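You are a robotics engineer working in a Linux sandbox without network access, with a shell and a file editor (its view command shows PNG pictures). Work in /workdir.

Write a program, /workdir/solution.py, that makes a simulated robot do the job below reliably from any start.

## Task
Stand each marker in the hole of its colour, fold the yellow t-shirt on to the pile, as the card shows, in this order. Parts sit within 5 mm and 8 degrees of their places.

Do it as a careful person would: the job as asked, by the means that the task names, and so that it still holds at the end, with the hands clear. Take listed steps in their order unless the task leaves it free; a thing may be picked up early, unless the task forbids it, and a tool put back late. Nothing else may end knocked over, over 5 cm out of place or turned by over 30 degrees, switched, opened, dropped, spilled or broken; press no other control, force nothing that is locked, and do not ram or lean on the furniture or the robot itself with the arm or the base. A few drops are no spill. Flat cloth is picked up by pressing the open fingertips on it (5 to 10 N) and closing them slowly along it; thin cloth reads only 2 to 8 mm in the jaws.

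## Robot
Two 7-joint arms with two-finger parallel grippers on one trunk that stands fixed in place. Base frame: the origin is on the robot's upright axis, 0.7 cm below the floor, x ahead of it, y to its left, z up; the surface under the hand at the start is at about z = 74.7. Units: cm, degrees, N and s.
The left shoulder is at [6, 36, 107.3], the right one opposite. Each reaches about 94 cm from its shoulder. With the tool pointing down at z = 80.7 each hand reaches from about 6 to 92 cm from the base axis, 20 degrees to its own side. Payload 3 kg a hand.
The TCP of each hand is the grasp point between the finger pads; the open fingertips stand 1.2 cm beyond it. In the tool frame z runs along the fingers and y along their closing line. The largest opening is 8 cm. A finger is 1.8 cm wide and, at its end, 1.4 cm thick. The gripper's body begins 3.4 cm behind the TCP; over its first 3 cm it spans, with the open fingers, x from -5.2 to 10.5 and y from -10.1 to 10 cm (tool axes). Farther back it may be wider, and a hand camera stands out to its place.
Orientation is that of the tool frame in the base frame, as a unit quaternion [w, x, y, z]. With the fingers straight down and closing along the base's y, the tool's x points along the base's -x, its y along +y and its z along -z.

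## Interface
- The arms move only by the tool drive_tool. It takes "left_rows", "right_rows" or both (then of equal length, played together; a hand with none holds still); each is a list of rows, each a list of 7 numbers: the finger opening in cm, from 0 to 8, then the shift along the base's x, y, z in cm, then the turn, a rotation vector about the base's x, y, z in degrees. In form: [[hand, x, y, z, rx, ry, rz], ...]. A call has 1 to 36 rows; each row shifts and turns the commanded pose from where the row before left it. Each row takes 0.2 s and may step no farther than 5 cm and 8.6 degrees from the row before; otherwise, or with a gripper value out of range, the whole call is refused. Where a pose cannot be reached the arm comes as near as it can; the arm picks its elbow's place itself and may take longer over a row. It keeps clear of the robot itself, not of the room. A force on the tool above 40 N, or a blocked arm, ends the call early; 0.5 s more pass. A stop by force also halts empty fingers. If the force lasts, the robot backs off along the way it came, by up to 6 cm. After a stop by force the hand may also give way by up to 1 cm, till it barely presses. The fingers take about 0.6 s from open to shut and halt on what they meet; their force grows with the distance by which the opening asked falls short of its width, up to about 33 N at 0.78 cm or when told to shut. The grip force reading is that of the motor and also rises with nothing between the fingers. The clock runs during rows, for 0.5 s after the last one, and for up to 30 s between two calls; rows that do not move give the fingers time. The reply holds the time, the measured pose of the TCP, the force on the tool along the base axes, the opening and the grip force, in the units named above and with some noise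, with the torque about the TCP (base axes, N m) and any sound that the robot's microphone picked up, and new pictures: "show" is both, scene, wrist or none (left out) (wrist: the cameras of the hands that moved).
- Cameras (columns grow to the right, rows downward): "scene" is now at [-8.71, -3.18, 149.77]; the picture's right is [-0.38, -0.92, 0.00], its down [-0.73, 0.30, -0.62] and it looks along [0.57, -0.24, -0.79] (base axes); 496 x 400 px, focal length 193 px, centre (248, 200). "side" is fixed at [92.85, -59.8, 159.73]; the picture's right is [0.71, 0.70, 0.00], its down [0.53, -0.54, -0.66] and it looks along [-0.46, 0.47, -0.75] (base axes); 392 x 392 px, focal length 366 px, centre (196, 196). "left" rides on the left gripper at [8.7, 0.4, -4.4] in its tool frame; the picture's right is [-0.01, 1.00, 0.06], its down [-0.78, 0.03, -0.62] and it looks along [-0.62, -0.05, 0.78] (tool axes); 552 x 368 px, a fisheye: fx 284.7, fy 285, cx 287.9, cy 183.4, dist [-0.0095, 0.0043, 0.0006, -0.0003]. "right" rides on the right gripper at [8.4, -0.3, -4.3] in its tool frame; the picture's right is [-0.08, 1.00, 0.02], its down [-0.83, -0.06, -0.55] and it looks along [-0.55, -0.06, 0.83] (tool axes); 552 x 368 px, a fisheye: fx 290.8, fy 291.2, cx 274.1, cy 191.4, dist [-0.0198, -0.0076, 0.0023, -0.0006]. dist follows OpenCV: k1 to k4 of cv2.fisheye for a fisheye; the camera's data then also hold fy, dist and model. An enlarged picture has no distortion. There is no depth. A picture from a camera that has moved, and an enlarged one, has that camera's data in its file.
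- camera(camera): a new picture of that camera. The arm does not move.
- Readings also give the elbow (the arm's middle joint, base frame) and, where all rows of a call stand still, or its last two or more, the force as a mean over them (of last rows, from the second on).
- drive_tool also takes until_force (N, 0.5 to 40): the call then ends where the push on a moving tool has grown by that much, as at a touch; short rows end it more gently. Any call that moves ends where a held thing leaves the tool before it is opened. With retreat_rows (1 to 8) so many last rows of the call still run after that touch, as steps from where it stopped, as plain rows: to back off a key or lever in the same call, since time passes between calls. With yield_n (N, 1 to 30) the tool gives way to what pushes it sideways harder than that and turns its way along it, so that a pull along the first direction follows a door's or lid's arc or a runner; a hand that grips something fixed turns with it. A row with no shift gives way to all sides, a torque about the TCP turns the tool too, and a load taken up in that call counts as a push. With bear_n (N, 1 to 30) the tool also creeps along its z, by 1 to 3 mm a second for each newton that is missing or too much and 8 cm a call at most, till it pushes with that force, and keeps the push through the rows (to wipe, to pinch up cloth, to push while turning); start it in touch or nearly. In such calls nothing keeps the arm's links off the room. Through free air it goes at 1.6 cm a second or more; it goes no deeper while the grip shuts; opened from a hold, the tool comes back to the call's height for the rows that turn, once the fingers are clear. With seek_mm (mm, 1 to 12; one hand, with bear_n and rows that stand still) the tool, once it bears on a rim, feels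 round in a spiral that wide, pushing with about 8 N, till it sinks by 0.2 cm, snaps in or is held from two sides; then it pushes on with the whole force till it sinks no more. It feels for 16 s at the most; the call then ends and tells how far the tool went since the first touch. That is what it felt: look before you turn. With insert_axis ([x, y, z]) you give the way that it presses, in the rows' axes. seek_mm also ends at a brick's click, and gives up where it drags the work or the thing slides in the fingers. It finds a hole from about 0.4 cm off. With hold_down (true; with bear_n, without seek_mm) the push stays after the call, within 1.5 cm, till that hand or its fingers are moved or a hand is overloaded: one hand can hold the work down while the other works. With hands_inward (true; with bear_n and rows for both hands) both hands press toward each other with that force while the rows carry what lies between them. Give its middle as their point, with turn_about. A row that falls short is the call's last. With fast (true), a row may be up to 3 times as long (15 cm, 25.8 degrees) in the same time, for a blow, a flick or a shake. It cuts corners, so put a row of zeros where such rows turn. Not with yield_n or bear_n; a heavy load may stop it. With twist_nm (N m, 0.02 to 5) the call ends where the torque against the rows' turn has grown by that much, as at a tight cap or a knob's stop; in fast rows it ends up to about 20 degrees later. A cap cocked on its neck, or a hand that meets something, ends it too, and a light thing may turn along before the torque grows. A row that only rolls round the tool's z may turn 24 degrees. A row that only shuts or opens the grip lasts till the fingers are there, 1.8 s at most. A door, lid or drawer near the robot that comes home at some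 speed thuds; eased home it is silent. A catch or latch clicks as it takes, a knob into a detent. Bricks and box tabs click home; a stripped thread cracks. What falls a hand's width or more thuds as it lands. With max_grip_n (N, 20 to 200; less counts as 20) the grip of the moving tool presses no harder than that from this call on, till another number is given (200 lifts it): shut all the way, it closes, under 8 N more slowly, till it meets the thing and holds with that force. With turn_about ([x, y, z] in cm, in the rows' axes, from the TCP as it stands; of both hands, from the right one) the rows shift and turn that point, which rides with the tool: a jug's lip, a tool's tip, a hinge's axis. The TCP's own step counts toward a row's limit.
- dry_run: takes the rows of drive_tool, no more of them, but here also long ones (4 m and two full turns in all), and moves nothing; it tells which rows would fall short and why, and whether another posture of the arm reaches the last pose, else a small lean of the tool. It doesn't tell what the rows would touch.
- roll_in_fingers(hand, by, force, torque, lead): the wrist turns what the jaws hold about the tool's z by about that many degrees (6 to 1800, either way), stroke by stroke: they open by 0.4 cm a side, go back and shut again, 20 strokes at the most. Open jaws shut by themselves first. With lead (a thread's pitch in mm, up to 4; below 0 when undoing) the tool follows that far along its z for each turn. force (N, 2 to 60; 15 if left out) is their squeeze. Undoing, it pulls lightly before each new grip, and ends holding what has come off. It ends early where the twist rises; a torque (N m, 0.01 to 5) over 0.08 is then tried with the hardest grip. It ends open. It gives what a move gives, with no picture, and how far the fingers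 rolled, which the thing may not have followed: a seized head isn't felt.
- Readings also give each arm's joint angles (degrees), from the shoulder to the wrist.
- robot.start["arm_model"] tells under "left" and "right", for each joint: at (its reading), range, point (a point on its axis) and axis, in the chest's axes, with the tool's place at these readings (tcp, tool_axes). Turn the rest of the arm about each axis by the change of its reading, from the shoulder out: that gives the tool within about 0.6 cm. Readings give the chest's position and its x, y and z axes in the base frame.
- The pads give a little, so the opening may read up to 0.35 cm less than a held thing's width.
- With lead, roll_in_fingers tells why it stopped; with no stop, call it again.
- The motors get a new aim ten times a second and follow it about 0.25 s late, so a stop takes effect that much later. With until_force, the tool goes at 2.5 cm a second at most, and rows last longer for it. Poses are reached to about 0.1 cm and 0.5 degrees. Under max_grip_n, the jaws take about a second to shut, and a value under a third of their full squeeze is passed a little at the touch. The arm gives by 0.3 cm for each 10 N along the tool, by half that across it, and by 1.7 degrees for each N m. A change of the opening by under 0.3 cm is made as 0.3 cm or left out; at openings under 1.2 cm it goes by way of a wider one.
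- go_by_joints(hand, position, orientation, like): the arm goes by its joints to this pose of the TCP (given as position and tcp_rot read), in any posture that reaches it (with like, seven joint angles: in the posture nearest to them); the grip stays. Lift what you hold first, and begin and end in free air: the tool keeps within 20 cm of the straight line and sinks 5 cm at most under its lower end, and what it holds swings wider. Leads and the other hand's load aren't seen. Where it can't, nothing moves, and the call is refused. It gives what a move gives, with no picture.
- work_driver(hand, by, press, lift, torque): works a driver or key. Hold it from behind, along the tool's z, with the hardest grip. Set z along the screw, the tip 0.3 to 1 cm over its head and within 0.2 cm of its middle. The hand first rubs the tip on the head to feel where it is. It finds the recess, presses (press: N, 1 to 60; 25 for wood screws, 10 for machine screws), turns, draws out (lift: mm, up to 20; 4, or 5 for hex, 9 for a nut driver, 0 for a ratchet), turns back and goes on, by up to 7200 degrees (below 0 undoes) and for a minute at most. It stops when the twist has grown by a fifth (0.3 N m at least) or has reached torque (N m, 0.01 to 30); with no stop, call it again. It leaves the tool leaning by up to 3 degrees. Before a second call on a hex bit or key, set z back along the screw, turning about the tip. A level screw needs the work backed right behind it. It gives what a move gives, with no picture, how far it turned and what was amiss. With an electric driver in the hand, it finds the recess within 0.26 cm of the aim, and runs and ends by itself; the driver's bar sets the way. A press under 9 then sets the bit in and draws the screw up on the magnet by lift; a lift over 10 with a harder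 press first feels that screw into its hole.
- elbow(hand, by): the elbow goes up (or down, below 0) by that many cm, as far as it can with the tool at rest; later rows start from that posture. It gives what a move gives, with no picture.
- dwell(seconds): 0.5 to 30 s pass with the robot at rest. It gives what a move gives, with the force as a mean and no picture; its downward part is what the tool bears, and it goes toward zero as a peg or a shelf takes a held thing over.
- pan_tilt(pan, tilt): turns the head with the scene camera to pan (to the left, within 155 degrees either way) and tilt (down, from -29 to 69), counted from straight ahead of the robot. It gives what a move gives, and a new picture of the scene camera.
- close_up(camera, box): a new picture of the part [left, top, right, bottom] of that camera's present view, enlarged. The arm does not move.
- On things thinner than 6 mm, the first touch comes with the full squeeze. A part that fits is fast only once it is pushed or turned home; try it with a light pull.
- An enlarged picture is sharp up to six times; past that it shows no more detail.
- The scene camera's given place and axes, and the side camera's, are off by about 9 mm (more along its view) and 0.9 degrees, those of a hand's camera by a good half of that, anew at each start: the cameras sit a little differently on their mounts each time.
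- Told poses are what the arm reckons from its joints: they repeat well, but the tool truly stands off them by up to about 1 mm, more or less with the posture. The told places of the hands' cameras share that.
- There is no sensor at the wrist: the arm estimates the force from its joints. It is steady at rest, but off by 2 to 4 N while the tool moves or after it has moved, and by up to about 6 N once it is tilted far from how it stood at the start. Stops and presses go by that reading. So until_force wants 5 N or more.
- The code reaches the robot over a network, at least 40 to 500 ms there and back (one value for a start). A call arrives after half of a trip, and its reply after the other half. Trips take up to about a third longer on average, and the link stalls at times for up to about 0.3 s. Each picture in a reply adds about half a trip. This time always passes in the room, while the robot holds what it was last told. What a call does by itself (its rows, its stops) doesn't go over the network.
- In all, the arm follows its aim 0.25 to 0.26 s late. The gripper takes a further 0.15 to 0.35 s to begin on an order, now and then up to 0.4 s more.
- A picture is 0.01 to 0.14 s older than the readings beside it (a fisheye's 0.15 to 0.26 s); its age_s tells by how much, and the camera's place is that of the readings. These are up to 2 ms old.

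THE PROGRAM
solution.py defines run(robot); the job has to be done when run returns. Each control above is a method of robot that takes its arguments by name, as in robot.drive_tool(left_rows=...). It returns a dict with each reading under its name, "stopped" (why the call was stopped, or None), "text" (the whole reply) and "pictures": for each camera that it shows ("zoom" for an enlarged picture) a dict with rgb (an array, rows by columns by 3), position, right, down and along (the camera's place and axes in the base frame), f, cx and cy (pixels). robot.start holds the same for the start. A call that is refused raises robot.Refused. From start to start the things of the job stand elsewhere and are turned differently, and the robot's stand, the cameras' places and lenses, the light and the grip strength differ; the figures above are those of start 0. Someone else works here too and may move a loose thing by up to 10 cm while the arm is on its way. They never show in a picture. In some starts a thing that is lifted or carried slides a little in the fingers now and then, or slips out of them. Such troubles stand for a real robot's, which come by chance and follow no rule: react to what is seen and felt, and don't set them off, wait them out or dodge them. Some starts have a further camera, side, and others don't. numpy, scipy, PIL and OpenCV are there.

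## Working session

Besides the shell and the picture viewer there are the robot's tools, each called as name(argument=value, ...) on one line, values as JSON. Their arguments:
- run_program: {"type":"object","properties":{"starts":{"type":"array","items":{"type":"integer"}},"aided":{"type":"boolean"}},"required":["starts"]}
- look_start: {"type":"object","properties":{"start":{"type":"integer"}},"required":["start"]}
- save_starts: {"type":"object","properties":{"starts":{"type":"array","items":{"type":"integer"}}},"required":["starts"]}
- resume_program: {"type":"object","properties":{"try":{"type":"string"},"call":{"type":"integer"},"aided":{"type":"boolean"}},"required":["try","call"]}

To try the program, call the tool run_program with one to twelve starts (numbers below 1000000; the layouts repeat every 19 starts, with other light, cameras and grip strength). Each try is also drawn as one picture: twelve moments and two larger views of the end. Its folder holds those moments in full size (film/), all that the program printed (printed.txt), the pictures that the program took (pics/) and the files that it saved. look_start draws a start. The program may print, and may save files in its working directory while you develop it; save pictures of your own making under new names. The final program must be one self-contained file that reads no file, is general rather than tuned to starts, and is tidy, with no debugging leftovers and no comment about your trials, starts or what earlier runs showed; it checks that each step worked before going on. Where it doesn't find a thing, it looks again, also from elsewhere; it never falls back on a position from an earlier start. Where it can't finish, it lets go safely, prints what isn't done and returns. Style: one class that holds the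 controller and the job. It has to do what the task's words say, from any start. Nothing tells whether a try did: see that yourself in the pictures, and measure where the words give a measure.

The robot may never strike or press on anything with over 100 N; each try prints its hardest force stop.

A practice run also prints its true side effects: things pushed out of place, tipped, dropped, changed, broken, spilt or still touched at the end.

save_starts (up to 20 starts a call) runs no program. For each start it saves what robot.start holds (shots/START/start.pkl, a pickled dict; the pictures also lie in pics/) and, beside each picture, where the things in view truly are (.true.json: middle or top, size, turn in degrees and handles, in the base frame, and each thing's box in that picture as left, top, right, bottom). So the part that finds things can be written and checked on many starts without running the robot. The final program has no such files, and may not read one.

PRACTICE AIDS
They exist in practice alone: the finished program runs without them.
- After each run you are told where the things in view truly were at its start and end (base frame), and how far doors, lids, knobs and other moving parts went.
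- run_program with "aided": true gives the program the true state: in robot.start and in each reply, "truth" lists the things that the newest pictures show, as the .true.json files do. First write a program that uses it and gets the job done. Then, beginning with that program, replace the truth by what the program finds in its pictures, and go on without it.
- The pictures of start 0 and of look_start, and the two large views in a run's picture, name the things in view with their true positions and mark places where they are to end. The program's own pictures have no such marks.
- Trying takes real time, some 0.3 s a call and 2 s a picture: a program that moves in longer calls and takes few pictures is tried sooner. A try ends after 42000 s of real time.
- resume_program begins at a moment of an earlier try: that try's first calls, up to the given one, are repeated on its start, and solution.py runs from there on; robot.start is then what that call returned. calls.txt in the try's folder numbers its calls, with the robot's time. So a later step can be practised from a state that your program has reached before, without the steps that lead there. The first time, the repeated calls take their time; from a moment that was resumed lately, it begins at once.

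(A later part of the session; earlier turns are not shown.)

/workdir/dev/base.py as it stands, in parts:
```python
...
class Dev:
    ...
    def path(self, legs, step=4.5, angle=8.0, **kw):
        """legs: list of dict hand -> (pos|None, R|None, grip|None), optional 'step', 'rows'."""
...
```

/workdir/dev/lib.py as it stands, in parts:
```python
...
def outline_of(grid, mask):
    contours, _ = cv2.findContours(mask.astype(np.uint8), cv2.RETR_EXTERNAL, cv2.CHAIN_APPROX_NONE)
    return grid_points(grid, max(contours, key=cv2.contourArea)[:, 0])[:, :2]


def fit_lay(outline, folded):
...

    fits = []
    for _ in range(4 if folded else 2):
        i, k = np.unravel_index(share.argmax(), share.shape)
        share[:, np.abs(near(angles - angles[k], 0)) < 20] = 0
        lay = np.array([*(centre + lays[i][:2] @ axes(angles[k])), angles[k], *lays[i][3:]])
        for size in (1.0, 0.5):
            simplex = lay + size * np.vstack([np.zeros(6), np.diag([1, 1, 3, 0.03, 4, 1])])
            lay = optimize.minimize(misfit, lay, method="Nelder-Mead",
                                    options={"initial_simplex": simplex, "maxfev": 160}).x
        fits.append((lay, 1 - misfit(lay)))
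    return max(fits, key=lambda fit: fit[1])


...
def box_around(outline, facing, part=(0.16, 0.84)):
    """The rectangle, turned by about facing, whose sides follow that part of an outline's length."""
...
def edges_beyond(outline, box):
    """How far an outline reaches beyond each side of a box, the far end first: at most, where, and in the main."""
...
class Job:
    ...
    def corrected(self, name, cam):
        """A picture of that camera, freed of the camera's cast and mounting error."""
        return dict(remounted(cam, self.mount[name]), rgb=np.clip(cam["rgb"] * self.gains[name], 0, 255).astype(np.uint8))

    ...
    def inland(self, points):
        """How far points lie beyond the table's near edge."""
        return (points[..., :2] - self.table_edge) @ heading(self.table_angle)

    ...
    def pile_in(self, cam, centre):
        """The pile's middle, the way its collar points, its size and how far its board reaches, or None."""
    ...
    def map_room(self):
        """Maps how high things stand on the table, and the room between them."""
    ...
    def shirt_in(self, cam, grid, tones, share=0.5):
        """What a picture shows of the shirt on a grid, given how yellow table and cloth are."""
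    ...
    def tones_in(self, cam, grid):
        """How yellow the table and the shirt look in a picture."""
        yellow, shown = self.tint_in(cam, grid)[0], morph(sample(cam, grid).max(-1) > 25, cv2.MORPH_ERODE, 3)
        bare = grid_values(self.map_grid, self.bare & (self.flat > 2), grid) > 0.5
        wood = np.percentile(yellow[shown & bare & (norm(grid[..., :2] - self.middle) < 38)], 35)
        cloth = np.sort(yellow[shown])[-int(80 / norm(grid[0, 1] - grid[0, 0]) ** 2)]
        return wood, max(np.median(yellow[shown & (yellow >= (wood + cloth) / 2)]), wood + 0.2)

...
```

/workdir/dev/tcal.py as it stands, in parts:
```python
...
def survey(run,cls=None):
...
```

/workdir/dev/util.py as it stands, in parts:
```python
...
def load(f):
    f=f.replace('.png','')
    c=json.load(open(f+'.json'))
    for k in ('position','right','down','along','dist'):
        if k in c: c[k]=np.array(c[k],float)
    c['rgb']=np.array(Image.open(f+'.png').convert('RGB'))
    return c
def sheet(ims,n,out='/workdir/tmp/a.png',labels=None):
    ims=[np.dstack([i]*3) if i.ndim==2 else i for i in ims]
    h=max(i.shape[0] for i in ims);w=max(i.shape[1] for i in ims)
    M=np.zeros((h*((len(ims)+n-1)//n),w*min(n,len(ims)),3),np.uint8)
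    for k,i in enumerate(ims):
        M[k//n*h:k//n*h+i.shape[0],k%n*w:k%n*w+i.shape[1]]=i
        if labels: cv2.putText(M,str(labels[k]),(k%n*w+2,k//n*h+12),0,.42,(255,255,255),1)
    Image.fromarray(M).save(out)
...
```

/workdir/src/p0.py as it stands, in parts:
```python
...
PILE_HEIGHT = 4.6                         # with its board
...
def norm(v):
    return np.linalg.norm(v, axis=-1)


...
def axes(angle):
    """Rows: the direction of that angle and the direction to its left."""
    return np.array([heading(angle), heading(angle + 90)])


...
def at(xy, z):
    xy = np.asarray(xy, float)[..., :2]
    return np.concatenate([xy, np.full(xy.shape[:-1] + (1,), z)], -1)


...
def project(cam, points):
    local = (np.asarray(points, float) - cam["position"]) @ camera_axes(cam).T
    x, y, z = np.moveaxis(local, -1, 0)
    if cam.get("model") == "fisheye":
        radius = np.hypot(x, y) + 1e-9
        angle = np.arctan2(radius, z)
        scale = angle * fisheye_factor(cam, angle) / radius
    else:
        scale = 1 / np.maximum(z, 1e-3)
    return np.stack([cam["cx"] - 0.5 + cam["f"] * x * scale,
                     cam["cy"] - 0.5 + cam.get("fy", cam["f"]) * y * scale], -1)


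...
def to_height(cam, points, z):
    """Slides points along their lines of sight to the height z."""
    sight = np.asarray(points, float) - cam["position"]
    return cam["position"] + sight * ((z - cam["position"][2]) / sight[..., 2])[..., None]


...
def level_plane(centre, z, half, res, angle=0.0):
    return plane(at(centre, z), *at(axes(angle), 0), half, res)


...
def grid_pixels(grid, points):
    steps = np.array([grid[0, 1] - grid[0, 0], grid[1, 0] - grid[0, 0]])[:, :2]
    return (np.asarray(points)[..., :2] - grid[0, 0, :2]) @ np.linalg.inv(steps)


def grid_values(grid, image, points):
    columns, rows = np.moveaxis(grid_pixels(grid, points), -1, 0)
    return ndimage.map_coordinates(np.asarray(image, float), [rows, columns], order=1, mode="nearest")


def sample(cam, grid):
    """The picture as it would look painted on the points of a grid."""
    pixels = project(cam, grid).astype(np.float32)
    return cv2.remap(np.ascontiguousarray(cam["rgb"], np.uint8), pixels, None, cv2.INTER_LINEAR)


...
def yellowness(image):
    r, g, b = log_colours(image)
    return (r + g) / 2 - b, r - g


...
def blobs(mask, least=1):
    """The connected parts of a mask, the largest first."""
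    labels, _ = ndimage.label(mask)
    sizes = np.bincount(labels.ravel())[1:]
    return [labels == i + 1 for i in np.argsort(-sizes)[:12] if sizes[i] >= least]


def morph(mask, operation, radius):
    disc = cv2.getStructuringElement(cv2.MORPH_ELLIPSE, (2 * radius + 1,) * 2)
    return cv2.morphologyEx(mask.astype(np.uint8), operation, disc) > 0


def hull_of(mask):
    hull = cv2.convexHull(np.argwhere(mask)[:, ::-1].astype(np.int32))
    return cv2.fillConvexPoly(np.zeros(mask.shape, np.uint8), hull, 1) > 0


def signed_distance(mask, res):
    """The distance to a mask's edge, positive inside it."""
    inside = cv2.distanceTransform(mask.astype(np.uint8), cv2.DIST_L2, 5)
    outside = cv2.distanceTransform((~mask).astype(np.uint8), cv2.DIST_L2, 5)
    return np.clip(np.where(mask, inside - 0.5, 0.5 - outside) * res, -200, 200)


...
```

run_program(starts=[143,144,145,146,147,148,149,150,151,152,153,154])

```text
start 143: the program ran to its end; ended at 824 s after 274 calls; force stops 0; side effects: none; picture: runs/049_start143/film.png
truly, at the start (base frame, cm): fabric marker middle [43.3, -42.3, 74.7], turned -3.0 degrees; fabric marker middle [48.3, -42.9, 74.7], turned 14.0 degrees; fabric marker middle [37.1, -43.6, 74.7], turned -168.0 degrees; yellow t-shirt middle [44.8, -1.6, 76.6], its own corners (two of the hem, then the upper outer ends) [[36.9, -2.1, 73.5], [44.1, -1.2, 73.5], [49.7, -11.5, 73.5], [39.3, 6.1, 73.5]], the middle of its top edge [53.2, -3.9, 73.9], 20% lying open; marker board middle [46.8, -42.3, 73.7], turned -84.0 degrees; marker stand middle [55.7, -41.4, 76.2], turned -84.0 degrees
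truly, at the end (base frame, cm): fabric marker middle [55.3, -36.7, 81.1], turned -8.0 degrees; fabric marker middle [55.9, -41.5, 81.1], turned -8.0 degrees; fabric marker middle [56.4, -46.3, 81.1], turned -8.0 degrees; yellow t-shirt middle [56.4, 30.5, 79.2], its own corners (two of the hem, then the upper outer ends) [[62.7, 38.7, 78.3], [66.0, 31.7, 78.7], [61.1, 28.9, 79.6], [62.2, 34.0, 80.2]], the middle of its top edge [66.5, 36.2, 78.2], 28% lying open
Done.

start 144: the program ran to its end; ended at 691 s after 253 calls; force stops 0; side effects: none; picture: runs/049_start144/film.png
truly, at the start (base frame, cm): fabric marker middle [37.8, -52.3, 75.8], turned -35.0 degrees; fabric marker middle [44.9, -52.6, 75.8], turned 171.0 degrees; fabric marker middle [33.6, -52.0, 75.8], turned -26.0 degrees; yellow t-shirt middle [45.4, -14.8, 77.6], its own corners (two of the hem, then the upper outer ends) [[41.3, -20.0, 75.6], [39.7, -19.7, 74.7], [47.7, -23.7, 74.6], [37.8, -7.4, 74.6]], the middle of its top edge [51.9, -16.8, 75.0], 19% lying open; marker stand middle [51.9, -54.5, 77.1], turned -98.0 degrees; marker board middle [43.0, -53.4, 74.8], turned -98.0 degrees; folded t-shirt middle [57.1, 19.0, 78.1]; folded t-shirt middle [57.4, 19.2, 76.1]; shirt board middle [56.9, 19.5, 74.8], turned -111.0 degrees; folding card middle [86.1, -17.4, 87.8], turned -86.0 degrees
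truly, at the end (base frame, cm): fabric marker middle [52.2, -50.3, 81.5], turned -24.0 degrees; fabric marker middle [51.6, -54.6, 81.5], turned -24.0 degrees; fabric marker middle [51.0, -58.8, 81.5], turned -24.0 degrees; yellow t-shirt middle [55.4, 18.6, 80.7], its own corners (two of the hem, then the upper outer ends) [[65.3, 18.3, 79.9], [63.2, 14.7, 79.8], [57.2, 17.9, 81.1], [61.1, 21.9, 81.4]], the middle of its top edge [64.8, 14.7, 79.3], 24% lying open
Done.

start 145: the program ran to its end; ended at 572 s after 211 calls; force stops 0; side effects: none; picture: runs/049_start145/film.png
truly, at the start (base frame, cm): fabric marker middle [51.1, -47.6, 75.1], turned -178.0 degrees; fabric marker middle [55.5, -46.5, 75.1], turned -176.0 degrees; fabric marker middle [47.4, -50.3, 75.1], turned 177.0 degrees; yellow t-shirt middle [44.9, -10.2, 77.4], its own corners (two of the hem, then the upper outer ends) [[37.8, -13.0, 74.0], [44.4, -14.9, 74.0], [54.9, -10.4, 74.1], [34.9, -10.0, 73.9]], the middle of its top edge [42.0, -11.2, 74.1], 18% lying open; marker board middle [55.4, -46.9, 74.1], turned -69.0 degrees; marker stand middle [64.2, -43.6, 76.6], turned -69.0 degrees; folded t-shirt middle [58.4, 20.8, 77.4]; folded t-shirt middle [58.6, 21.2, 75.4]; shirt board middle [58.1, 21.1, 74.1], turned -78.0 degrees
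truly, at the end (base frame, cm): fabric marker middle [62.6, -39.1, 81.5], turned -8.0 degrees; fabric marker middle [64.3, -43.6, 81.5], turned -24.0 degrees; fabric marker middle [65.9, -48.1, 81.5], turned -34.0 degrees; yellow t-shirt middle [58.1, 19.2, 79.9], its own corners (two of the hem, then the upper outer ends) [[65.8, 24.1, 79.1], [66.0, 18.2, 79.7], [60.5, 16.8, 79.3], [59.2, 19.8, 80.5]], the middle of its top edge [69.3, 21.3, 78.6], 26% lying open
Done.

start 146: the program ran to its end; ended at 1590 s after 462 calls; force stops 0; side effects: none; picture: runs/049_start146/film.png
truly, at the start (base frame, cm): fabric marker middle [43.6, -36.3, 74.6], turned -7.0 degrees; fabric marker middle [49.8, -38.3, 74.6], turned 167.0 degrees; fabric marker middle [39.1, -37.1, 74.6], turned -22.0 degrees; yellow t-shirt middle [44.5, 3.3, 76.5], its own corners (two of the hem, then the upper outer ends) [[36.7, 2.2, 73.4], [43.8, 3.7, 73.4], [50.1, -6.2, 73.4], [38.5, 10.5, 73.4]], the middle of its top edge [53.0, 1.7, 73.8], 20% lying open; marker board middle [48.9, -36.9, 73.6], turned -95.0 degrees; marker stand middle [58.0, -37.6, 75.9], turned -95.0 degrees; folded t-shirt middle [51.9, 38.5, 76.9]; folding card middle [89.4, -2.7, 86.5], turned -97.0 degrees; tea towel middle [69.1, -77.4, 75.0], its own corners [[57.8, -82.4, 73.4], [66.3, -77.0, 73.4], [77.3, -83.1, 73.4], [65.7, -67.3, 73.4]], 24% lying open
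truly, at the end (base frame, cm): fabric marker middle [58.5, -33.4, 80.2], turned -20.0 degrees; fabric marker middle [58.1, -37.7, 80.2], turned -20.0 degrees; fabric marker middle [57.7, -41.7, 80.2], turned -20.0 degrees; yellow t-shirt middle [51.3, 40.7, 78.8], its own corners (two of the hem, then the upper outer ends) [[56.2, 45.7, 78.5], [59.2, 42.5, 78.3], [53.4, 42.7, 78.6], [54.4, 46.5, 79.7]], the middle of its top edge [62.3, 44.2, 78.3], 25% lying open
Done.

start 147: the program ran to its end; ended at 595 s after 211 calls; force stops 0; side effects: none; picture: runs/049_start147/film.png
truly, at the start (base frame, cm): fabric marker middle [45.3, -37.0, 76.1], turned -179.0 degrees; fabric marker middle [49.8, -36.5, 76.1], turned 6.0 degrees; fabric marker middle [40.8, -37.8, 76.1], turned 179.0 degrees; yellow t-shirt middle [41.4, 2.9, 77.5], its own corners (two of the hem, then the upper outer ends) [[36.9, -0.2, 74.8], [38.4, 3.1, 77.6], [49.1, -1.4, 74.8], [37.8, 11.5, 74.8]], the middle of its top edge [52.1, 3.6, 75.9], 21% lying open; folding card middle [88.8, 6.2, 87.9], turned -82.0 degrees; marker board middle [49.7, -36.7, 75.0], turned -92.0 degrees; marker stand middle [59.0, -37.0, 77.5], turned -92.0 degrees
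truly, at the end (base frame, cm): fabric marker middle [60.1, -31.6, 82.3], turned -32.0 degrees; fabric marker middle [59.8, -36.3, 82.3], turned -21.0 degrees; fabric marker middle [59.3, -41.0, 82.3], turned -19.0 degrees; yellow t-shirt middle [38.3, 36.0, 80.5], its own corners (two of the hem, then the upper outer ends) [[47.5, 40.3, 79.7], [48.4, 30.5, 79.5], [41.8, 41.3, 80.4], [42.6, 39.9, 81.1]], the middle of its top edge [49.6, 33.9, 79.4], 26% lying open
Done.

start 148: the program ran to its end; ended at 799 s after 258 calls; force stops 0; side effects: none; picture: runs/049_start148/film.png
truly, at the start (base frame, cm): fabric marker middle [49.3, -47.5, 74.3], turned -12.0 degrees; fabric marker middle [54.5, -46.0, 74.3], turned -14.0 degrees; fabric marker middle [44.0, -48.2, 74.3], turned 10.0 degrees; yellow t-shirt middle [54.1, -8.5, 75.7], its own corners (two of the hem, then the upper outer ends) [[59.4, -5.2, 73.2], [53.0, -5.2, 73.2], [43.9, -5.7, 74.9], [57.6, -14.5, 73.2]], the middle of its top edge [43.6, -3.1, 73.9], 19% lying open; folded t-shirt middle [56.5, 18.6, 76.6]; folded t-shirt middle [56.8, 18.9, 74.6]; shirt board middle [56.2, 18.9, 73.4], turned -87.0 degrees; marker board middle [53.9, -47.5, 73.4], turned -83.0 degrees
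truly, at the end (base frame, cm): fabric marker middle [62.7, -42.3, 79.9], turned -11.0 degrees; fabric marker middle [63.2, -46.5, 79.9], turned -23.0 degrees; fabric marker middle [63.7, -50.5, 79.9], turned -33.0 degrees; yellow t-shirt middle [55.7, 18.5, 79.1], its own corners (two of the hem, then the upper outer ends) [[62.8, 24.0, 78.1], [62.1, 14.1, 78.4], [62.2, 19.4, 78.5], [58.8, 24.6, 80.6]], the middle of its top edge [67.5, 19.2, 77.8], 28% lying open
Done.

start 149: the program ran to its end; ended at 818 s after 284 calls; force stops 0; side effects: none; picture: runs/049_start149/film.png
truly, at the start (base frame, cm): fabric marker middle [50.7, -14.0, 75.5], turned 173.0 degrees; fabric marker middle [54.9, -13.1, 75.5], turned -15.0 degrees; fabric marker middle [45.8, -12.6, 75.5], turned -28.0 degrees; yellow t-shirt middle [45.5, 23.6, 77.2], its own corners (two of the hem, then the upper outer ends) [[56.4, 24.9, 74.4], [49.1, 25.4, 74.3], [46.4, 18.3, 74.3], [42.8, 15.2, 74.3]], the middle of its top edge [37.3, 20.4, 74.3], 23% lying open; marker stand middle [63.5, -13.5, 76.9], turned -92.0 degrees; marker board middle [54.4, -13.2, 74.5], turned -92.0 degrees; tea towel middle [70.1, -54.5, 75.9], its own corners [[58.6, -58.9, 74.3], [67.3, -53.9, 74.3], [78.1, -60.5, 74.3], [67.2, -44.2, 74.3]], 24% lying open
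truly, at the end (base frame, cm): fabric marker middle [63.6, -9.1, 81.4], turned -17.0 degrees; fabric marker middle [63.5, -13.5, 81.4], turned -18.0 degrees; fabric marker middle [63.3, -17.8, 81.4], turned -17.0 degrees; yellow t-shirt middle [54.3, 59.8, 80.1], its own corners (two of the hem, then the upper outer ends) [[64.6, 57.9, 79.3], [61.0, 53.0, 79.3], [55.4, 54.9, 80.2], [60.3, 61.5, 79.7]], the middle of its top edge [63.3, 54.9, 79.4], 25% lying open
Done.

start 150: the program ran to its end; ended at 1258 s after 384 calls; force stops 0; side effects: none; picture: runs/049_start150/film.png
truly, at the start (base frame, cm): fabric marker middle [48.6, -16.5, 74.6], turned -164.0 degrees; fabric marker middle [53.7, -14.5, 74.6], turned 14.0 degrees; fabric marker middle [43.9, -14.2, 74.6], turned 5.0 degrees; yellow t-shirt middle [53.7, 24.0, 76.4], its own corners (two of the hem, then the upper outer ends) [[61.6, 23.6, 73.4], [54.4, 23.5, 73.4], [49.9, 34.3, 73.4], [58.3, 15.7, 73.4]], the middle of its top edge [45.6, 27.1, 73.8], 20% lying open; marker stand middle [61.5, -16.3, 76.0], turned -95.0 degrees; marker board middle [52.4, -15.6, 73.6], turned -95.0 degrees
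truly, at the end (base frame, cm): fabric marker middle [61.9, -11.7, 80.7], turned -20.0 degrees; fabric marker middle [61.5, -16.3, 80.7], turned -20.0 degrees; fabric marker middle [61.1, -20.9, 80.7], turned -20.0 degrees; yellow t-shirt middle [55.5, 58.2, 78.7], its own corners (two of the hem, then the upper outer ends) [[65.0, 58.0, 78.6], [63.9, 51.2, 78.4], [60.2, 60.5, 77.9], [55.2, 58.7, 77.5]], the middle of its top edge [66.0, 54.8, 78.0], 25% lying open
Done.

start 151: the program ran to its end; ended at 664 s after 245 calls; force stops 0; side effects: none; picture: runs/049_start151/film.png
truly, at the start (base frame, cm): fabric marker middle [43.8, -33.4, 75.2], turned 12.0 degrees; fabric marker middle [47.7, -32.0, 75.2], turned 17.0 degrees; fabric marker middle [37.4, -33.1, 75.2], turned 3.0 degrees; yellow t-shirt middle [45.6, 7.0, 77.1], its own corners (two of the hem, then the upper outer ends) [[53.6, 6.3, 74.0], [43.0, 6.4, 76.2], [38.0, 12.4, 74.4], [50.9, -1.8, 74.0]], the middle of its top edge [37.2, 9.6, 74.1], 20% lying open; marker board middle [46.7, -33.1, 74.2], turned -84.0 degrees; marker stand middle [56.0, -32.1, 76.6], turned -84.0 degrees; folding card middle [90.6, 0.2, 87.1], turned -96.0 degrees
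truly, at the end (base frame, cm): fabric marker middle [55.7, -27.5, 81.4], turned -43.0 degrees; fabric marker middle [56.1, -32.1, 81.4], turned -6.0 degrees; fabric marker middle [56.7, -36.8, 81.4], turned -9.0 degrees; yellow t-shirt middle [59.8, 37.9, 80.0], its own corners (two of the hem, then the upper outer ends) [[67.7, 42.7, 78.7], [65.0, 31.9, 79.4], [65.6, 36.2, 79.8], [63.9, 34.7, 81.0]], the middle of its top edge [70.4, 34.0, 78.7], 28% lying open
Done.

start 152: the program ran to its end; ended at 715 s after 227 calls; force stops 0; side effects: none; picture: runs/049_start152/film.png
truly, at the start (base frame, cm): fabric marker middle [45.6, -42.6, 76.0], turned 12.0 degrees; fabric marker middle [52.1, -41.7, 76.0], turned 11.0 degrees; fabric marker middle [40.9, -42.6, 76.0], turned -3.0 degrees; yellow t-shirt middle [49.7, -5.0, 77.5], its own corners (two of the hem, then the upper outer ends) [[56.0, -6.2, 75.8], [54.6, 0.5, 74.8], [40.3, 3.1, 75.0], [59.5, -2.9, 74.8]], the middle of its top edge [50.0, -6.4, 74.9], 21% lying open; marker board middle [50.4, -41.3, 75.0], turned -82.0 degrees; marker stand middle [58.6, -40.1, 77.4], turned -82.0 degrees; folded t-shirt middle [45.6, 27.9, 78.2]; folded t-shirt middle [46.0, 28.1, 76.3]
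truly, at the end (base frame, cm): fabric marker middle [58.0, -35.7, 82.0], turned -6.0 degrees; fabric marker middle [58.6, -40.1, 82.0], turned -6.0 degrees; fabric marker middle [59.3, -44.6, 82.0], turned -7.0 degrees; yellow t-shirt middle [45.0, 28.3, 80.5], its own corners (two of the hem, then the upper outer ends) [[53.0, 28.6, 80.5], [50.8, 22.2, 79.9], [50.7, 31.1, 80.6], [51.6, 33.0, 81.4]], the middle of its top edge [55.7, 23.2, 79.5], 28% lying open
Done.

start 153: the program ran to its end; ended at 1129 s after 352 calls; force stops 0; side effects: none; picture: runs/049_start153/film.png
truly, at the start (base frame, cm): fabric marker middle [43.0, -49.9, 75.1], turned 23.0 degrees; fabric marker middle [47.5, -49.5, 75.1], turned 10.0 degrees; fabric marker middle [37.3, -51.4, 75.1], turned 26.0 degrees; yellow t-shirt middle [49.2, -9.8, 76.8], its own corners (two of the hem, then the upper outer ends) [[42.9, -15.3, 73.9], [47.8, -16.2, 74.6], [52.6, -17.2, 73.8], [41.6, -9.6, 73.8]], the middle of its top edge [54.4, -10.2, 73.9], 18% lying open; marker board middle [47.2, -50.6, 74.0], turned -84.0 degrees; marker stand middle [56.5, -49.7, 76.6], turned -84.0 degrees; folded t-shirt middle [46.8, 17.9, 77.3]; folding card middle [87.4, -11.8, 87.0], turned -93.0 degrees; folded t-shirt middle [46.9, 18.3, 75.3]; shirt board middle [46.5, 18.1, 74.0], turned -61.0 degrees
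truly, at the end (base frame, cm): fabric marker middle [56.2, -45.0, 81.4], turned -9.0 degrees; fabric marker middle [56.6, -49.8, 81.4], turned -9.0 degrees; fabric marker middle [57.1, -54.5, 81.4], turned -10.0 degrees; yellow t-shirt middle [46.2, 17.7, 79.5], its own corners (two of the hem, then the upper outer ends) [[53.1, 24.2, 78.9], [56.0, 17.2, 78.6], [48.0, 22.5, 79.7], [50.8, 19.8, 79.8]], the middle of its top edge [54.8, 24.8, 78.5], 26% lying open
Done.

start 154: the program ran to its end; ended at 1201 s after 392 calls; force stops 2, the hardest at 40 N; side effects: none; picture: runs/049_start154/film.png
truly, at the start (base frame, cm): fabric marker middle [45.7, -29.2, 74.9], turned 14.0 degrees; fabric marker middle [52.2, -28.8, 74.9], turned 16.0 degrees; fabric marker middle [41.4, -31.5, 74.9], turned 16.0 degrees; yellow t-shirt middle [44.4, 10.6, 76.8], its own corners (two of the hem, then the upper outer ends) [[36.6, 9.6, 73.7], [43.7, 11.0, 73.7], [49.9, 1.0, 73.7], [38.5, 17.9, 73.7]], the middle of its top edge [52.9, 8.8, 74.1], 20% lying open; marker board middle [50.0, -28.6, 73.9], turned -79.0 degrees; marker stand middle [58.3, -27.0, 76.3], turned -79.0 degrees; folding card middle [87.9, 9.0, 86.9], turned -78.0 degrees; tea towel middle [67.9, -70.5, 75.3], its own corners [[56.5, -75.3, 73.7], [65.0, -70.0, 73.7], [76.0, -76.3, 73.7], [64.6, -60.4, 73.7]], 24% lying open
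truly, at the end (base frame, cm): fabric marker middle [57.3, -22.4, 80.8], turned -7.0 degrees; fabric marker middle [57.9, -26.9, 80.8], turned -7.0 degrees; fabric marker middle [58.5, -31.3, 80.8], turned -8.0 degrees; yellow t-shirt middle [48.4, 36.6, 79.4], its own corners (two of the hem, then the upper outer ends) [[55.7, 41.4, 78.3], [53.0, 32.4, 79.0], [55.3, 36.3, 80.3], [48.7, 40.5, 79.1]], the middle of its top edge [60.7, 37.1, 78.3], 28% lying open
Done.
```

```bash
cd /workdir; cmp solution.py final_049.py && echo same; ls runs/049_start143 runs/049_start143/film; ls runs/049_start143/pics | tail -8; cd dev; cat > fin.py <<'E'
from util import *
ims=[];L=[]
for r in sorted(glob.glob('/workdir/runs/%s_*'%sys.argv[1])):
    fs=sorted(glob.glob(r+'/pics/*_left.png'),key=lambda f:int(os.path.basename(f).split('_')[0]))
    ims.append(cv2.resize(load(fs[-1])['rgb'][0:300,120:440],None,fx=1.2,fy=1.2,interpolation=cv2.INTER_CUBIC)); L.append(r[-3:]+' '+os.path.basename(fs[-1]))
sheet(ims,4,labels=L)
E
python3 fin.py 049
```

```text
same
runs/049_start143:
calls.txt
film
film.png
pics
printed.txt
solution.py

runs/049_start143/film:
00_0s.png
01_22s.png
02_66s.png
03_95s.png
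04_124s.png
05_185s.png
06_235s.png
07_335s.png
08_424s.png
09_534s.png
10_742s.png
11_824s.png
313_left.json
313_left.png
318_left.json
318_left.png
320_left.json
320_left.png
321_zoom.json
321_zoom.png
```

View /workdir/tmp/a.png

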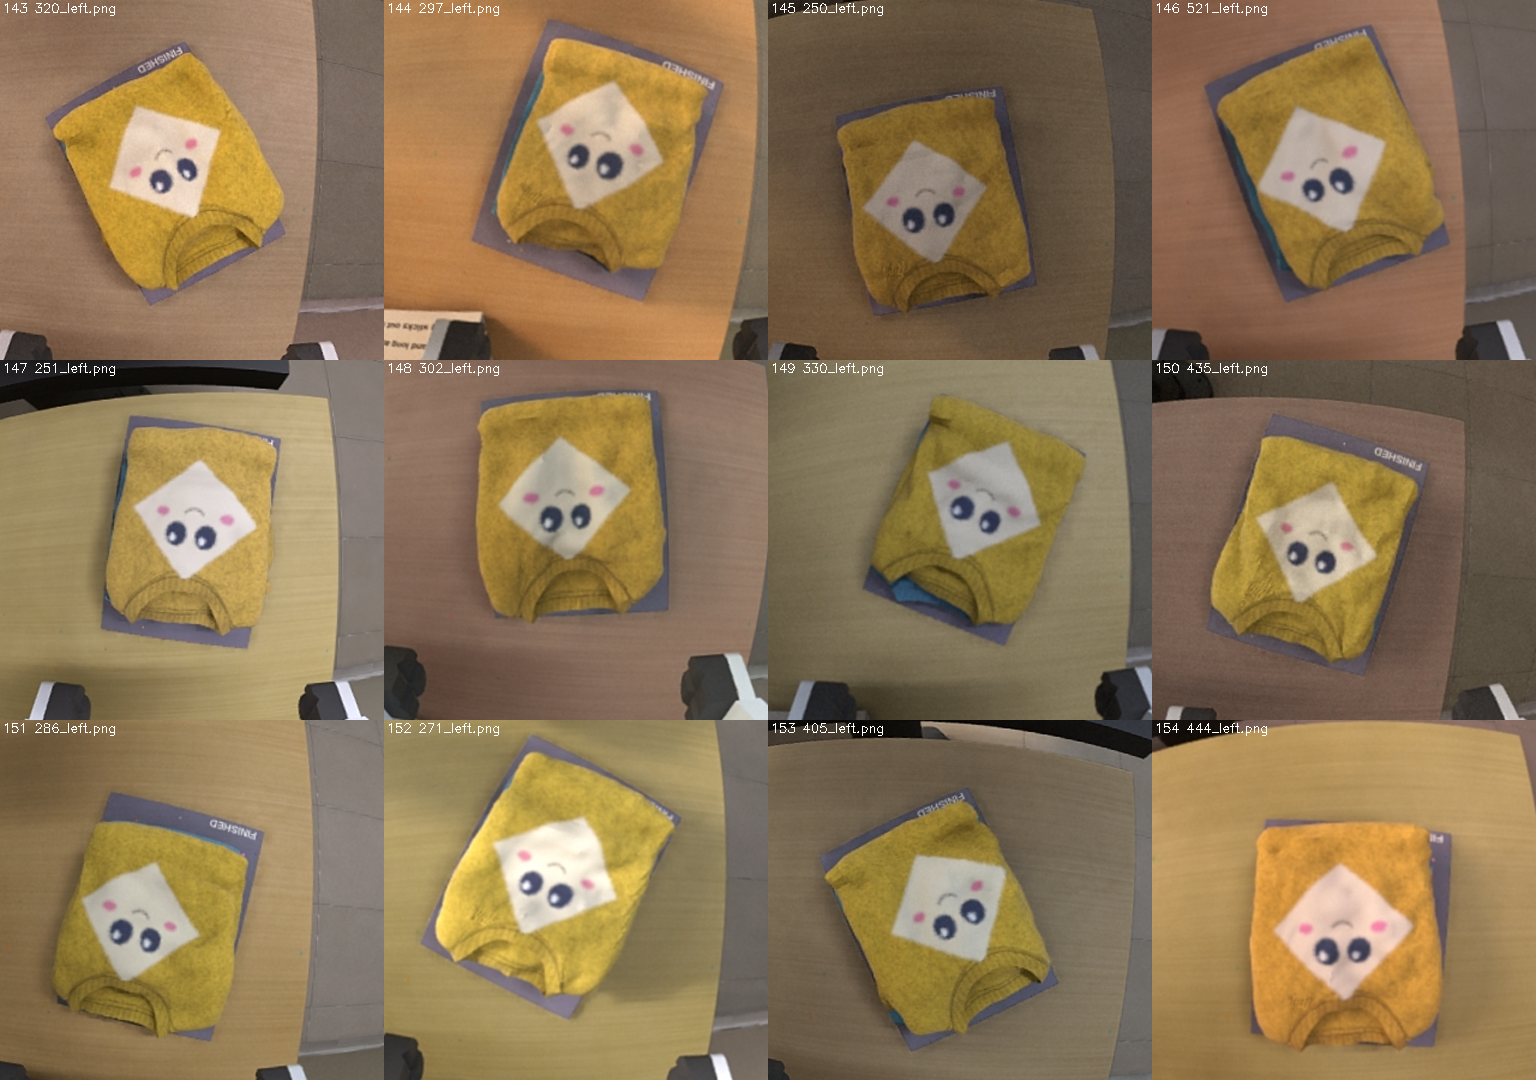

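```bash
cd /workdir/dev; cat tcal.py | head -50; cat > fin2.py <<'E'
from util import *
ims=[];L=[]
for r in sorted(glob.glob('/workdir/runs/%s_*'%sys.argv[1])):
    fs=sorted(glob.glob(r+'/pics/*_zoom.png'),key=lambda f:int(os.path.basename(f).split('_')[0]))
    im=load(fs[-1])['rgb']; ims.append(cv2.resize(im,(380,int(380*im.shape[0]/im.shape[1])),interpolation=cv2.INTER_AREA)); L.append(r[-3:]+' '+os.path.basename(fs[-1]))
sheet(ims,4,out='/workdir/tmp/b.png',labels=L)
E
python3 fin2.py 049
```

```text
from util import *
import lib,sys,pickle
from lib import *
np.set_printoptions(precision=3,suppress=True,linewidth=200)
def survey(run,cls=None):
    fs=sorted(glob.glob(run+'/pics/*.png'),key=lambda f:int(os.path.basename(f).split('_')[0]))
    st={os.path.basename(f)[4:-4]:load(f) for f in fs if '/000_' in f}
    P=[load(f) for f in [f for f in fs if '/000_' not in f][:19]]
    cls=cls or lib.Job
    j=cls.__new__(cls); j.table=74.2; j.gains={n:white_gains(c['rgb']) for n,c in st.items()}
    j.tones=j.dropped_at=j.pile_home=None; j.red_weight=0
    class R:
        def pan_tilt(s,**k): return {'pictures':{'scene':P.pop(0)}}
        def close_up(s,**k): return {'pictures':{'zoom':P.pop(0)}}
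        def camera(s,camera): return {'pictures':{camera:P.pop(0)}}
    j.robot=R(); j.park=j.move=j.travel=j.feel_table=lambda *a,**k:True
    cal=j.calibrate
    def c(views,spots): j.groups=[(views[h],spots[h]) for h in HANDS]; cal(views,spots); j.views={'right':[remounted(c,j.mount['right']) for _,c in views['right'][:-1]]}
    j.calibrate=c
    j.survey()
    return j
if __name__=='__main__':
  for run in sys.argv[1:]:
    j=survey(run); print(run,j.table,j.pile_spot,j.board_spot,j.gains); print(j.mount); print(j.holes)
    for views,spot in j.groups:
        px,seen=track_features([c for _,c in views],level_plane(spot,spot[2],(22,20),0.1))
        pts,miss=triangulate([remounted(c,j.mount[n]) for n,c in views],px,seen)
        ok=norm(miss).max(0)<0.004
        print(' seen',seen.sum(1),'inliers',seen[:,ok].sum(1),'median miss',np.median(norm(miss).max(0)))
```

View /workdir/tmp/b.png

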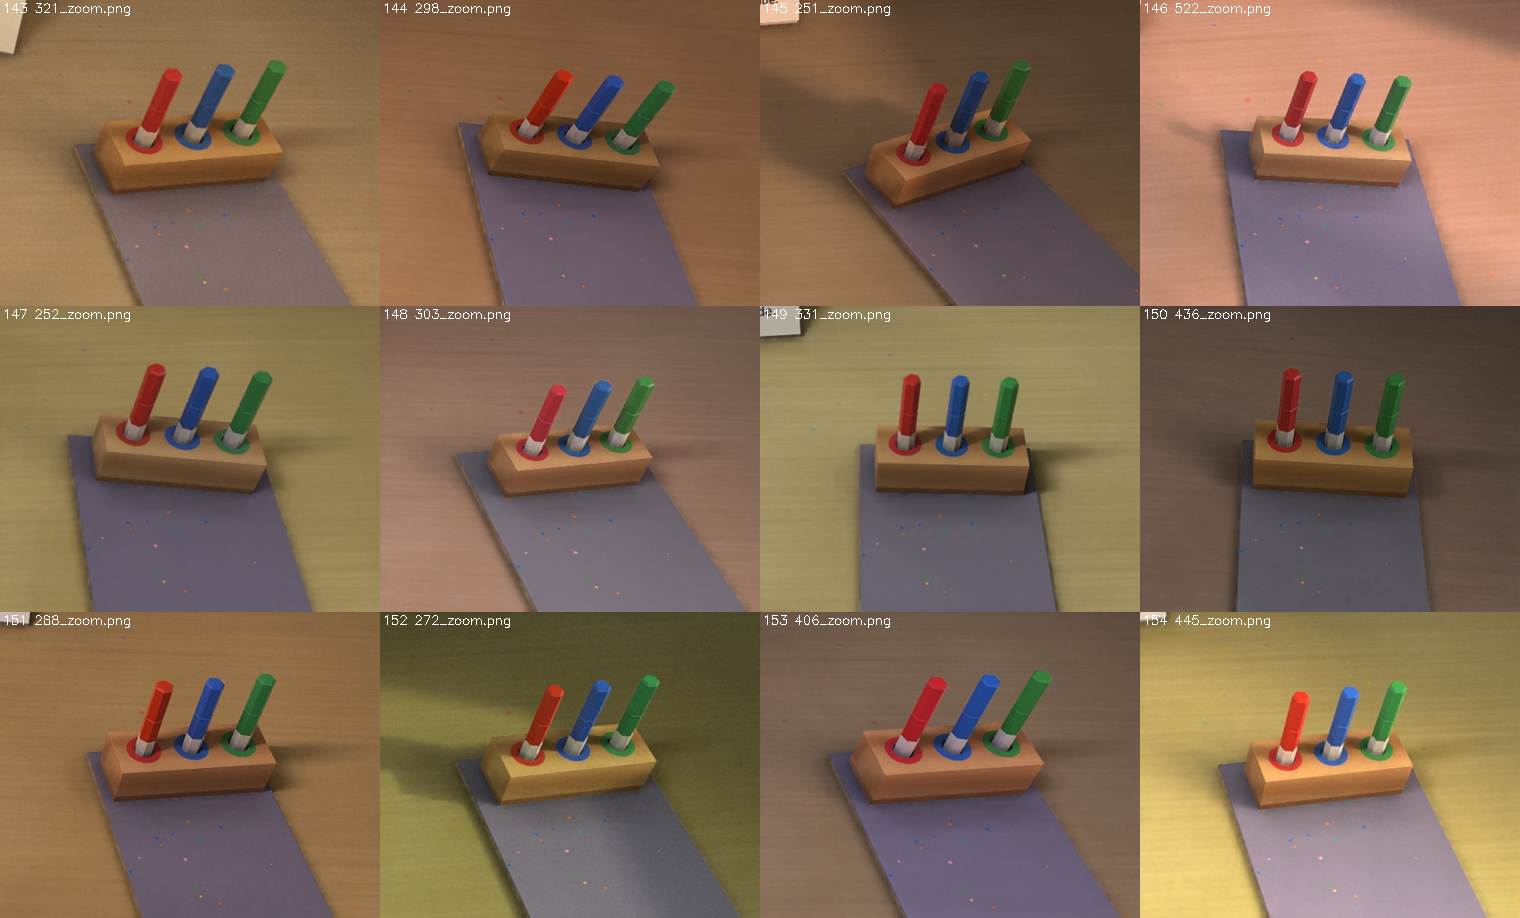

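```bash
cd /workdir/dev; cat > fin3.py <<'E'
from tcal import *
np.set_printoptions(precision=1,suppress=True,linewidth=200)
ims=[];L=[]
def num(f): return int(os.path.basename(f).split('_')[0])
def spot_of(j,cam):
    c=cam['position']; return c[:2].copy()
for run in sorted(glob.glob('/workdir/runs/%s_*'%sys.argv[1])):
    j=survey(run)
    fs=sorted((f for f in glob.glob(run+'/pics/*_left.png') if '/000_' not in f),key=num)[5:]
    piles=[]; seq=''
    for f in fs:
        cam=j.corrected('left',load(f))
        try: p=j.pile_in(cam,spot_of(j,cam))
        except Exception: p=None
        g=level_plane(spot_of(j,cam),j.table+6,(9,9),.2); y=yellowness(sample(cam,g))[0]
        bare=p is not None and np.mean(y<0)>.3
        seq+='P' if bare else '.'
        if bare: piles.append((p,cam))
    p,cam0=piles[-1]; home=piles[0][0]
    cam=j.corrected('left',load(fs[-1])); c=spot_of(j,cam)
    j.pile=home; j.pile_spot=home.middle; j.map_room()
    g=level_plane(c,j.table+PILE_HEIGHT+1.4,(28,36),.2); t=j.tones_in(cam,g); s=j.shirt_in(cam,g,t,.58)
    # the board in the bare picture, in the pile's frame
    g0=level_plane(p.middle,j.table+.6,(18,15),.15,p.angle); y0=yellowness(sample(cam0,g0))[0]
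    wood=np.percentile(y0,75); b0=hull_of(blobs(morph((y0<wood*.5)&(np.abs((g0[...,:2]-p.middle)@axes(p.angle).T)<[15.5,12]).all(-1)&(j.inland(g0)>0),cv2.MORPH_OPEN,2))[0])
    loc=(g0[...,:2]-p.middle)@axes(p.angle).T; sd=signed_distance(b0,.15); band=np.abs(sd)<2; loc,want=loc[band],np.clip(.5+sd[band]/.4,0,1)
    g1=level_plane(c,j.table+.6,(26,26),.15); y1=yellowness(sample(cam,g1))[0]
    hidden=grid_values(g,morph(s.mask,cv2.MORPH_DILATE,1),to_height(cam,g1,g[0,0,2]))>.5
    isb=np.clip((t[0]*.75-y1)/(t[0]*.5),0,1); valid=(~hidden&(j.inland(g1)>0)).astype(float)
    def mis(x):
        q=x[:2]+loc@axes(x[2]); return (grid_values(g1,valid,q)*np.abs(grid_values(g1,isb,q)-want)).sum()
    box=box_around(s.outline,home.angle)
    best=min((optimize.minimize(mis,x0,method='Nelder-Mead',options={'initial_simplex':x0+np.vstack([np.zeros(3),np.diag([1,1,3])])}) for x0 in (np.array([*box.middle,box.angle]),np.array([*home.middle,home.angle]))),key=lambda r:r.fun+1e4*(norm(r.x[:2]-box.middle)>4)).x
    P=SimpleNamespace(middle=best[:2],angle=best[2],length=p.length,width=p.width)
    E=edges_beyond(s.outline,P); m=np.array([e.most for e in E]); mn=np.array([e.main for e in E])
    out=max(e.most-e.main for e in edges_beyond(s.outline,box)[1:])
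    print(run[-3:],'most',m,'main',mn,'size',np.array([m[0]+m[2],m[1]+m[3]]),'out %.1f turn %.1f pile moved %.1f %.0f'%(out,box.angle-P.angle,norm(P.middle-home.middle),P.angle-home.angle),seq,flush=True)
    gg=level_plane(P.middle,g[0,0,2],(17,17),.1,P.angle); im=sample(cam,gg)
    for e,col in ((0,(255,0,0)),(2.5,(0,255,0))):
        k=P.middle+np.array([[1,1],[1,-1],[-1,-1],[-1,1]])*[P.length/2+e,P.width/2+e]@axes(P.angle); cv2.polylines(im,[grid_pixels(gg,k).round().astype(np.int32)],True,col,1)
    k=to_height(cam,at(P.middle+(outline_of(g0,b0)-p.middle)@axes(p.angle).T@axes(P.angle),j.table+.6),g[0,0,2]); cv2.polylines(im,[grid_pixels(gg,k).round().astype(np.int32)],True,(255,255,255),1)
    ims.append(im); L.append(run[-3:])
sheet(ims,4,labels=L)
E
timeout 560 python3 fin3.py 049
```

```text
143 most [0.1 0.8 0.1 0.4] main [-0.5  0.6 -0.3 -0.2] size [0.2 1.2] out 0.5 turn -1.5 pile moved 0.3 -0 PP.PPPP.......
144 most [-0.8  0.4 -0.2 -1. ] main [-1.6 -0.4 -0.3 -1.7] size [-1.  -0.5] out 0.8 turn 0.6 pile moved 1.7 -0 PPPP.P..
145 most [ 0.4 -0.3 -0.3  0.7] main [-0.5 -0.8 -0.6 -0.1] size [0.1 0.4] out 0.8 turn -1.0 pile moved 1.4 1 PP.P..
146 most [ 0.3  0.2 -0.3 -1.4] main [-0.4 -0.3 -0.5 -1.9] size [-0.1 -1.2] out 0.5 turn -0.1 pile moved 1.5 -5 PP.PP.PPPP........PP.PPPPP......
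147 most [-0.8  0.3  0.9 -0.6] main [-1.5 -0.2  0.5 -1.2] size [ 0.1 -0.2] out 0.7 turn 0.6 pile moved 0.0 -0 PP.P...
148 most [ 1.  -0.6 -0.2  0.9] main [-0.1 -0.9 -0.4  0.5] size [0.8 0.3] out 0.4 turn -1.9 pile moved 0.1 -0 PP.P...
149 most [-2.1 -0.3  1.1 -0.3] main [-3.2 -0.7  0.8 -0.8] size [-1.  -0.6] out 0.5 turn -2.8 pile moved 1.1 2 PP.PPPPPP........
150 most [ 0.3 -0.2 -0.5  0.6] main [-0.7 -1.  -0.9 -0.5] size [-0.2  0.5] out 0.5 turn -5.8 pile moved 1.2 7 PP.PPPP......PP.PPPP......
151 most [ 1.4  0.1 -1.4  0.8] main [ 0.4 -0.7 -1.7  0.2] size [-0.  1.] out 0.9 turn 0.1 pile moved 1.1 2 PP.PPPP......
152 most [ 0.4  0.4  0.7 -0.5] main [-0.6 -0.3  0.4 -1. ] size [ 1.1 -0.1] out 0.6 turn 1.3 pile moved 1.1 -4 PP.P..
153 most [ 0.6  0.3 -0.6 -0.5] main [-0.8 -0.1 -0.8 -1.2] size [-0.  -0.2] out 0.7 turn -0.5 pile moved 0.8 -1 PP.P...
154 most [1.  0.1 0.3 0.8] main [ 0.1 -0.9 -0.   0.6] size [1.3 1. ] out 0.5 turn 6.3 pile moved 0.3 -2 PP.P...PP.P..
```

View /workdir/tmp/a.png

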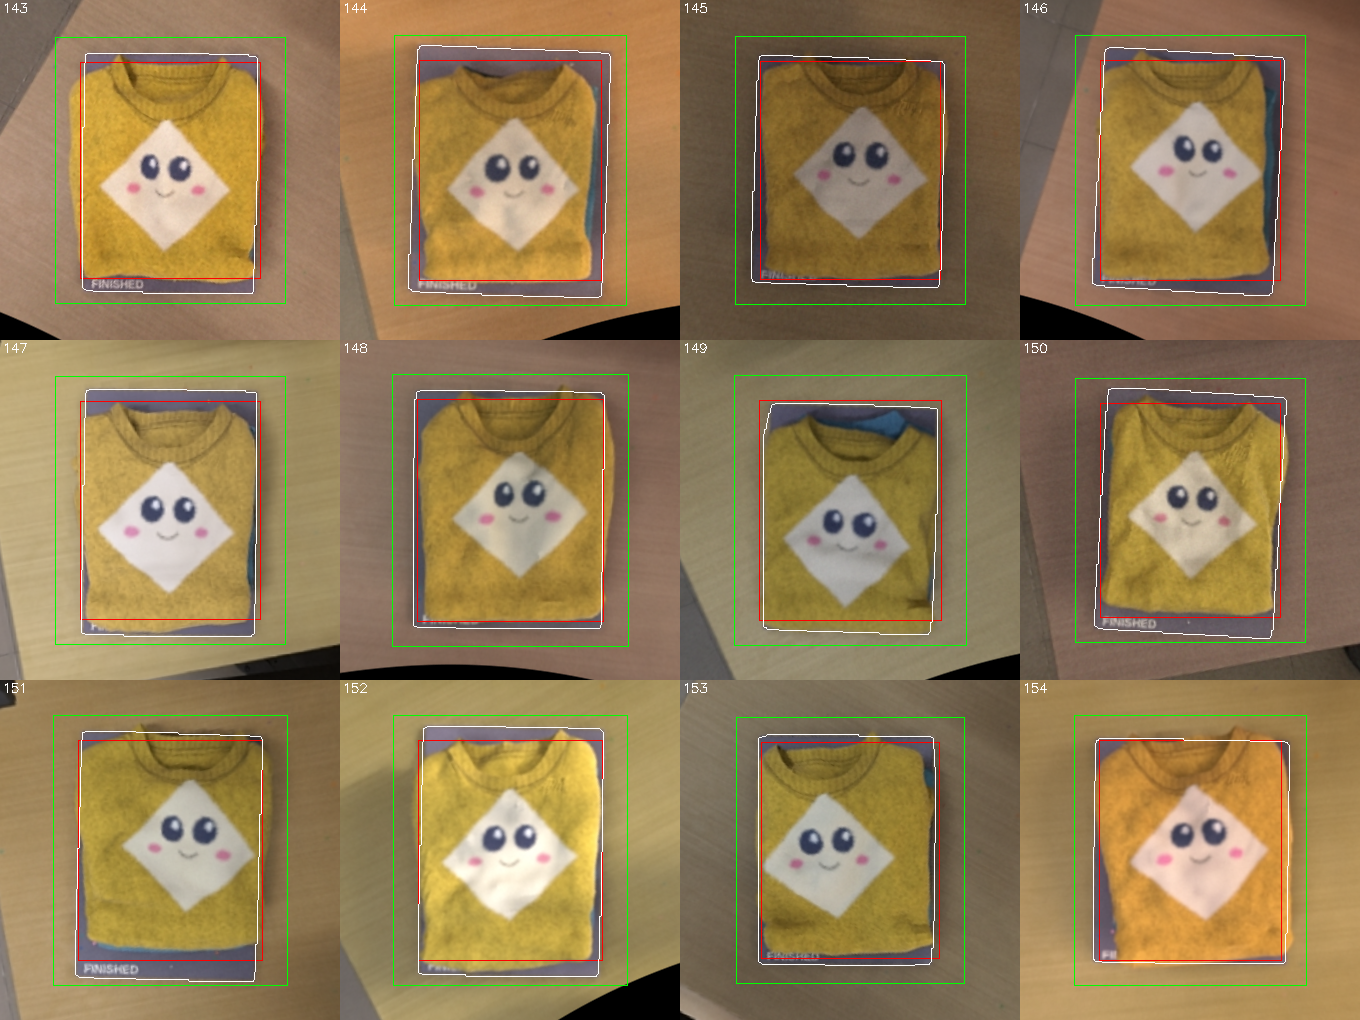

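```bash
cd /workdir; head -5 runs/049_start154/calls.txt; for r in runs/049_*; do echo $r $(cat $r/printed.txt | tr '\n' ' ') $(awk 'NF>4' $r/calls.txt | wc -l); done; awk 'NF>4' runs/049_start154/calls.txt | cut -c1-200 | head -30; cd dev; cat > fin4.py <<'E'
from util import *
ims=[];L=[]
num=lambda f:int(os.path.basename(f).split('_')[0])
for s,idx in ((146,(2,5,10,11,12,13)),(150,(2,7,8,9,10,11)),(154,(2,4,5,6,9,11))):
    fs=sorted((f for f in glob.glob('/workdir/runs/049_start%d/pics/*_left.png'%s) if '/000_' not in f),key=num)[5:]
    for i in idx: ims.append(cv2.resize(load(fs[i])['rgb'][0:320,110:450],None,fx=.8,fy=.8,interpolation=cv2.INTER_AREA)); L.append('%d %d'%(s,num(fs[i])))
sheet(ims,6,labels=L)
E
python3 fin4.py
```

```text
1 3.8 s drive_tool
2 5.5 s go_by_joints
3 6.7 s pan_tilt
4 6.9 s close_up
5 7.2 s close_up
runs/049_start143 Done. 0
runs/049_start144 Done. 0
runs/049_start145 Done. 0
runs/049_start146 Done. 0
runs/049_start147 Done. 0
runs/049_start148 Done. 0
runs/049_start149 Done. 0
runs/049_start150 Done. 0
runs/049_start151 Done. 0
runs/049_start152 Done. 0
runs/049_start153 Done. 0
runs/049_start154 Done. 0
```

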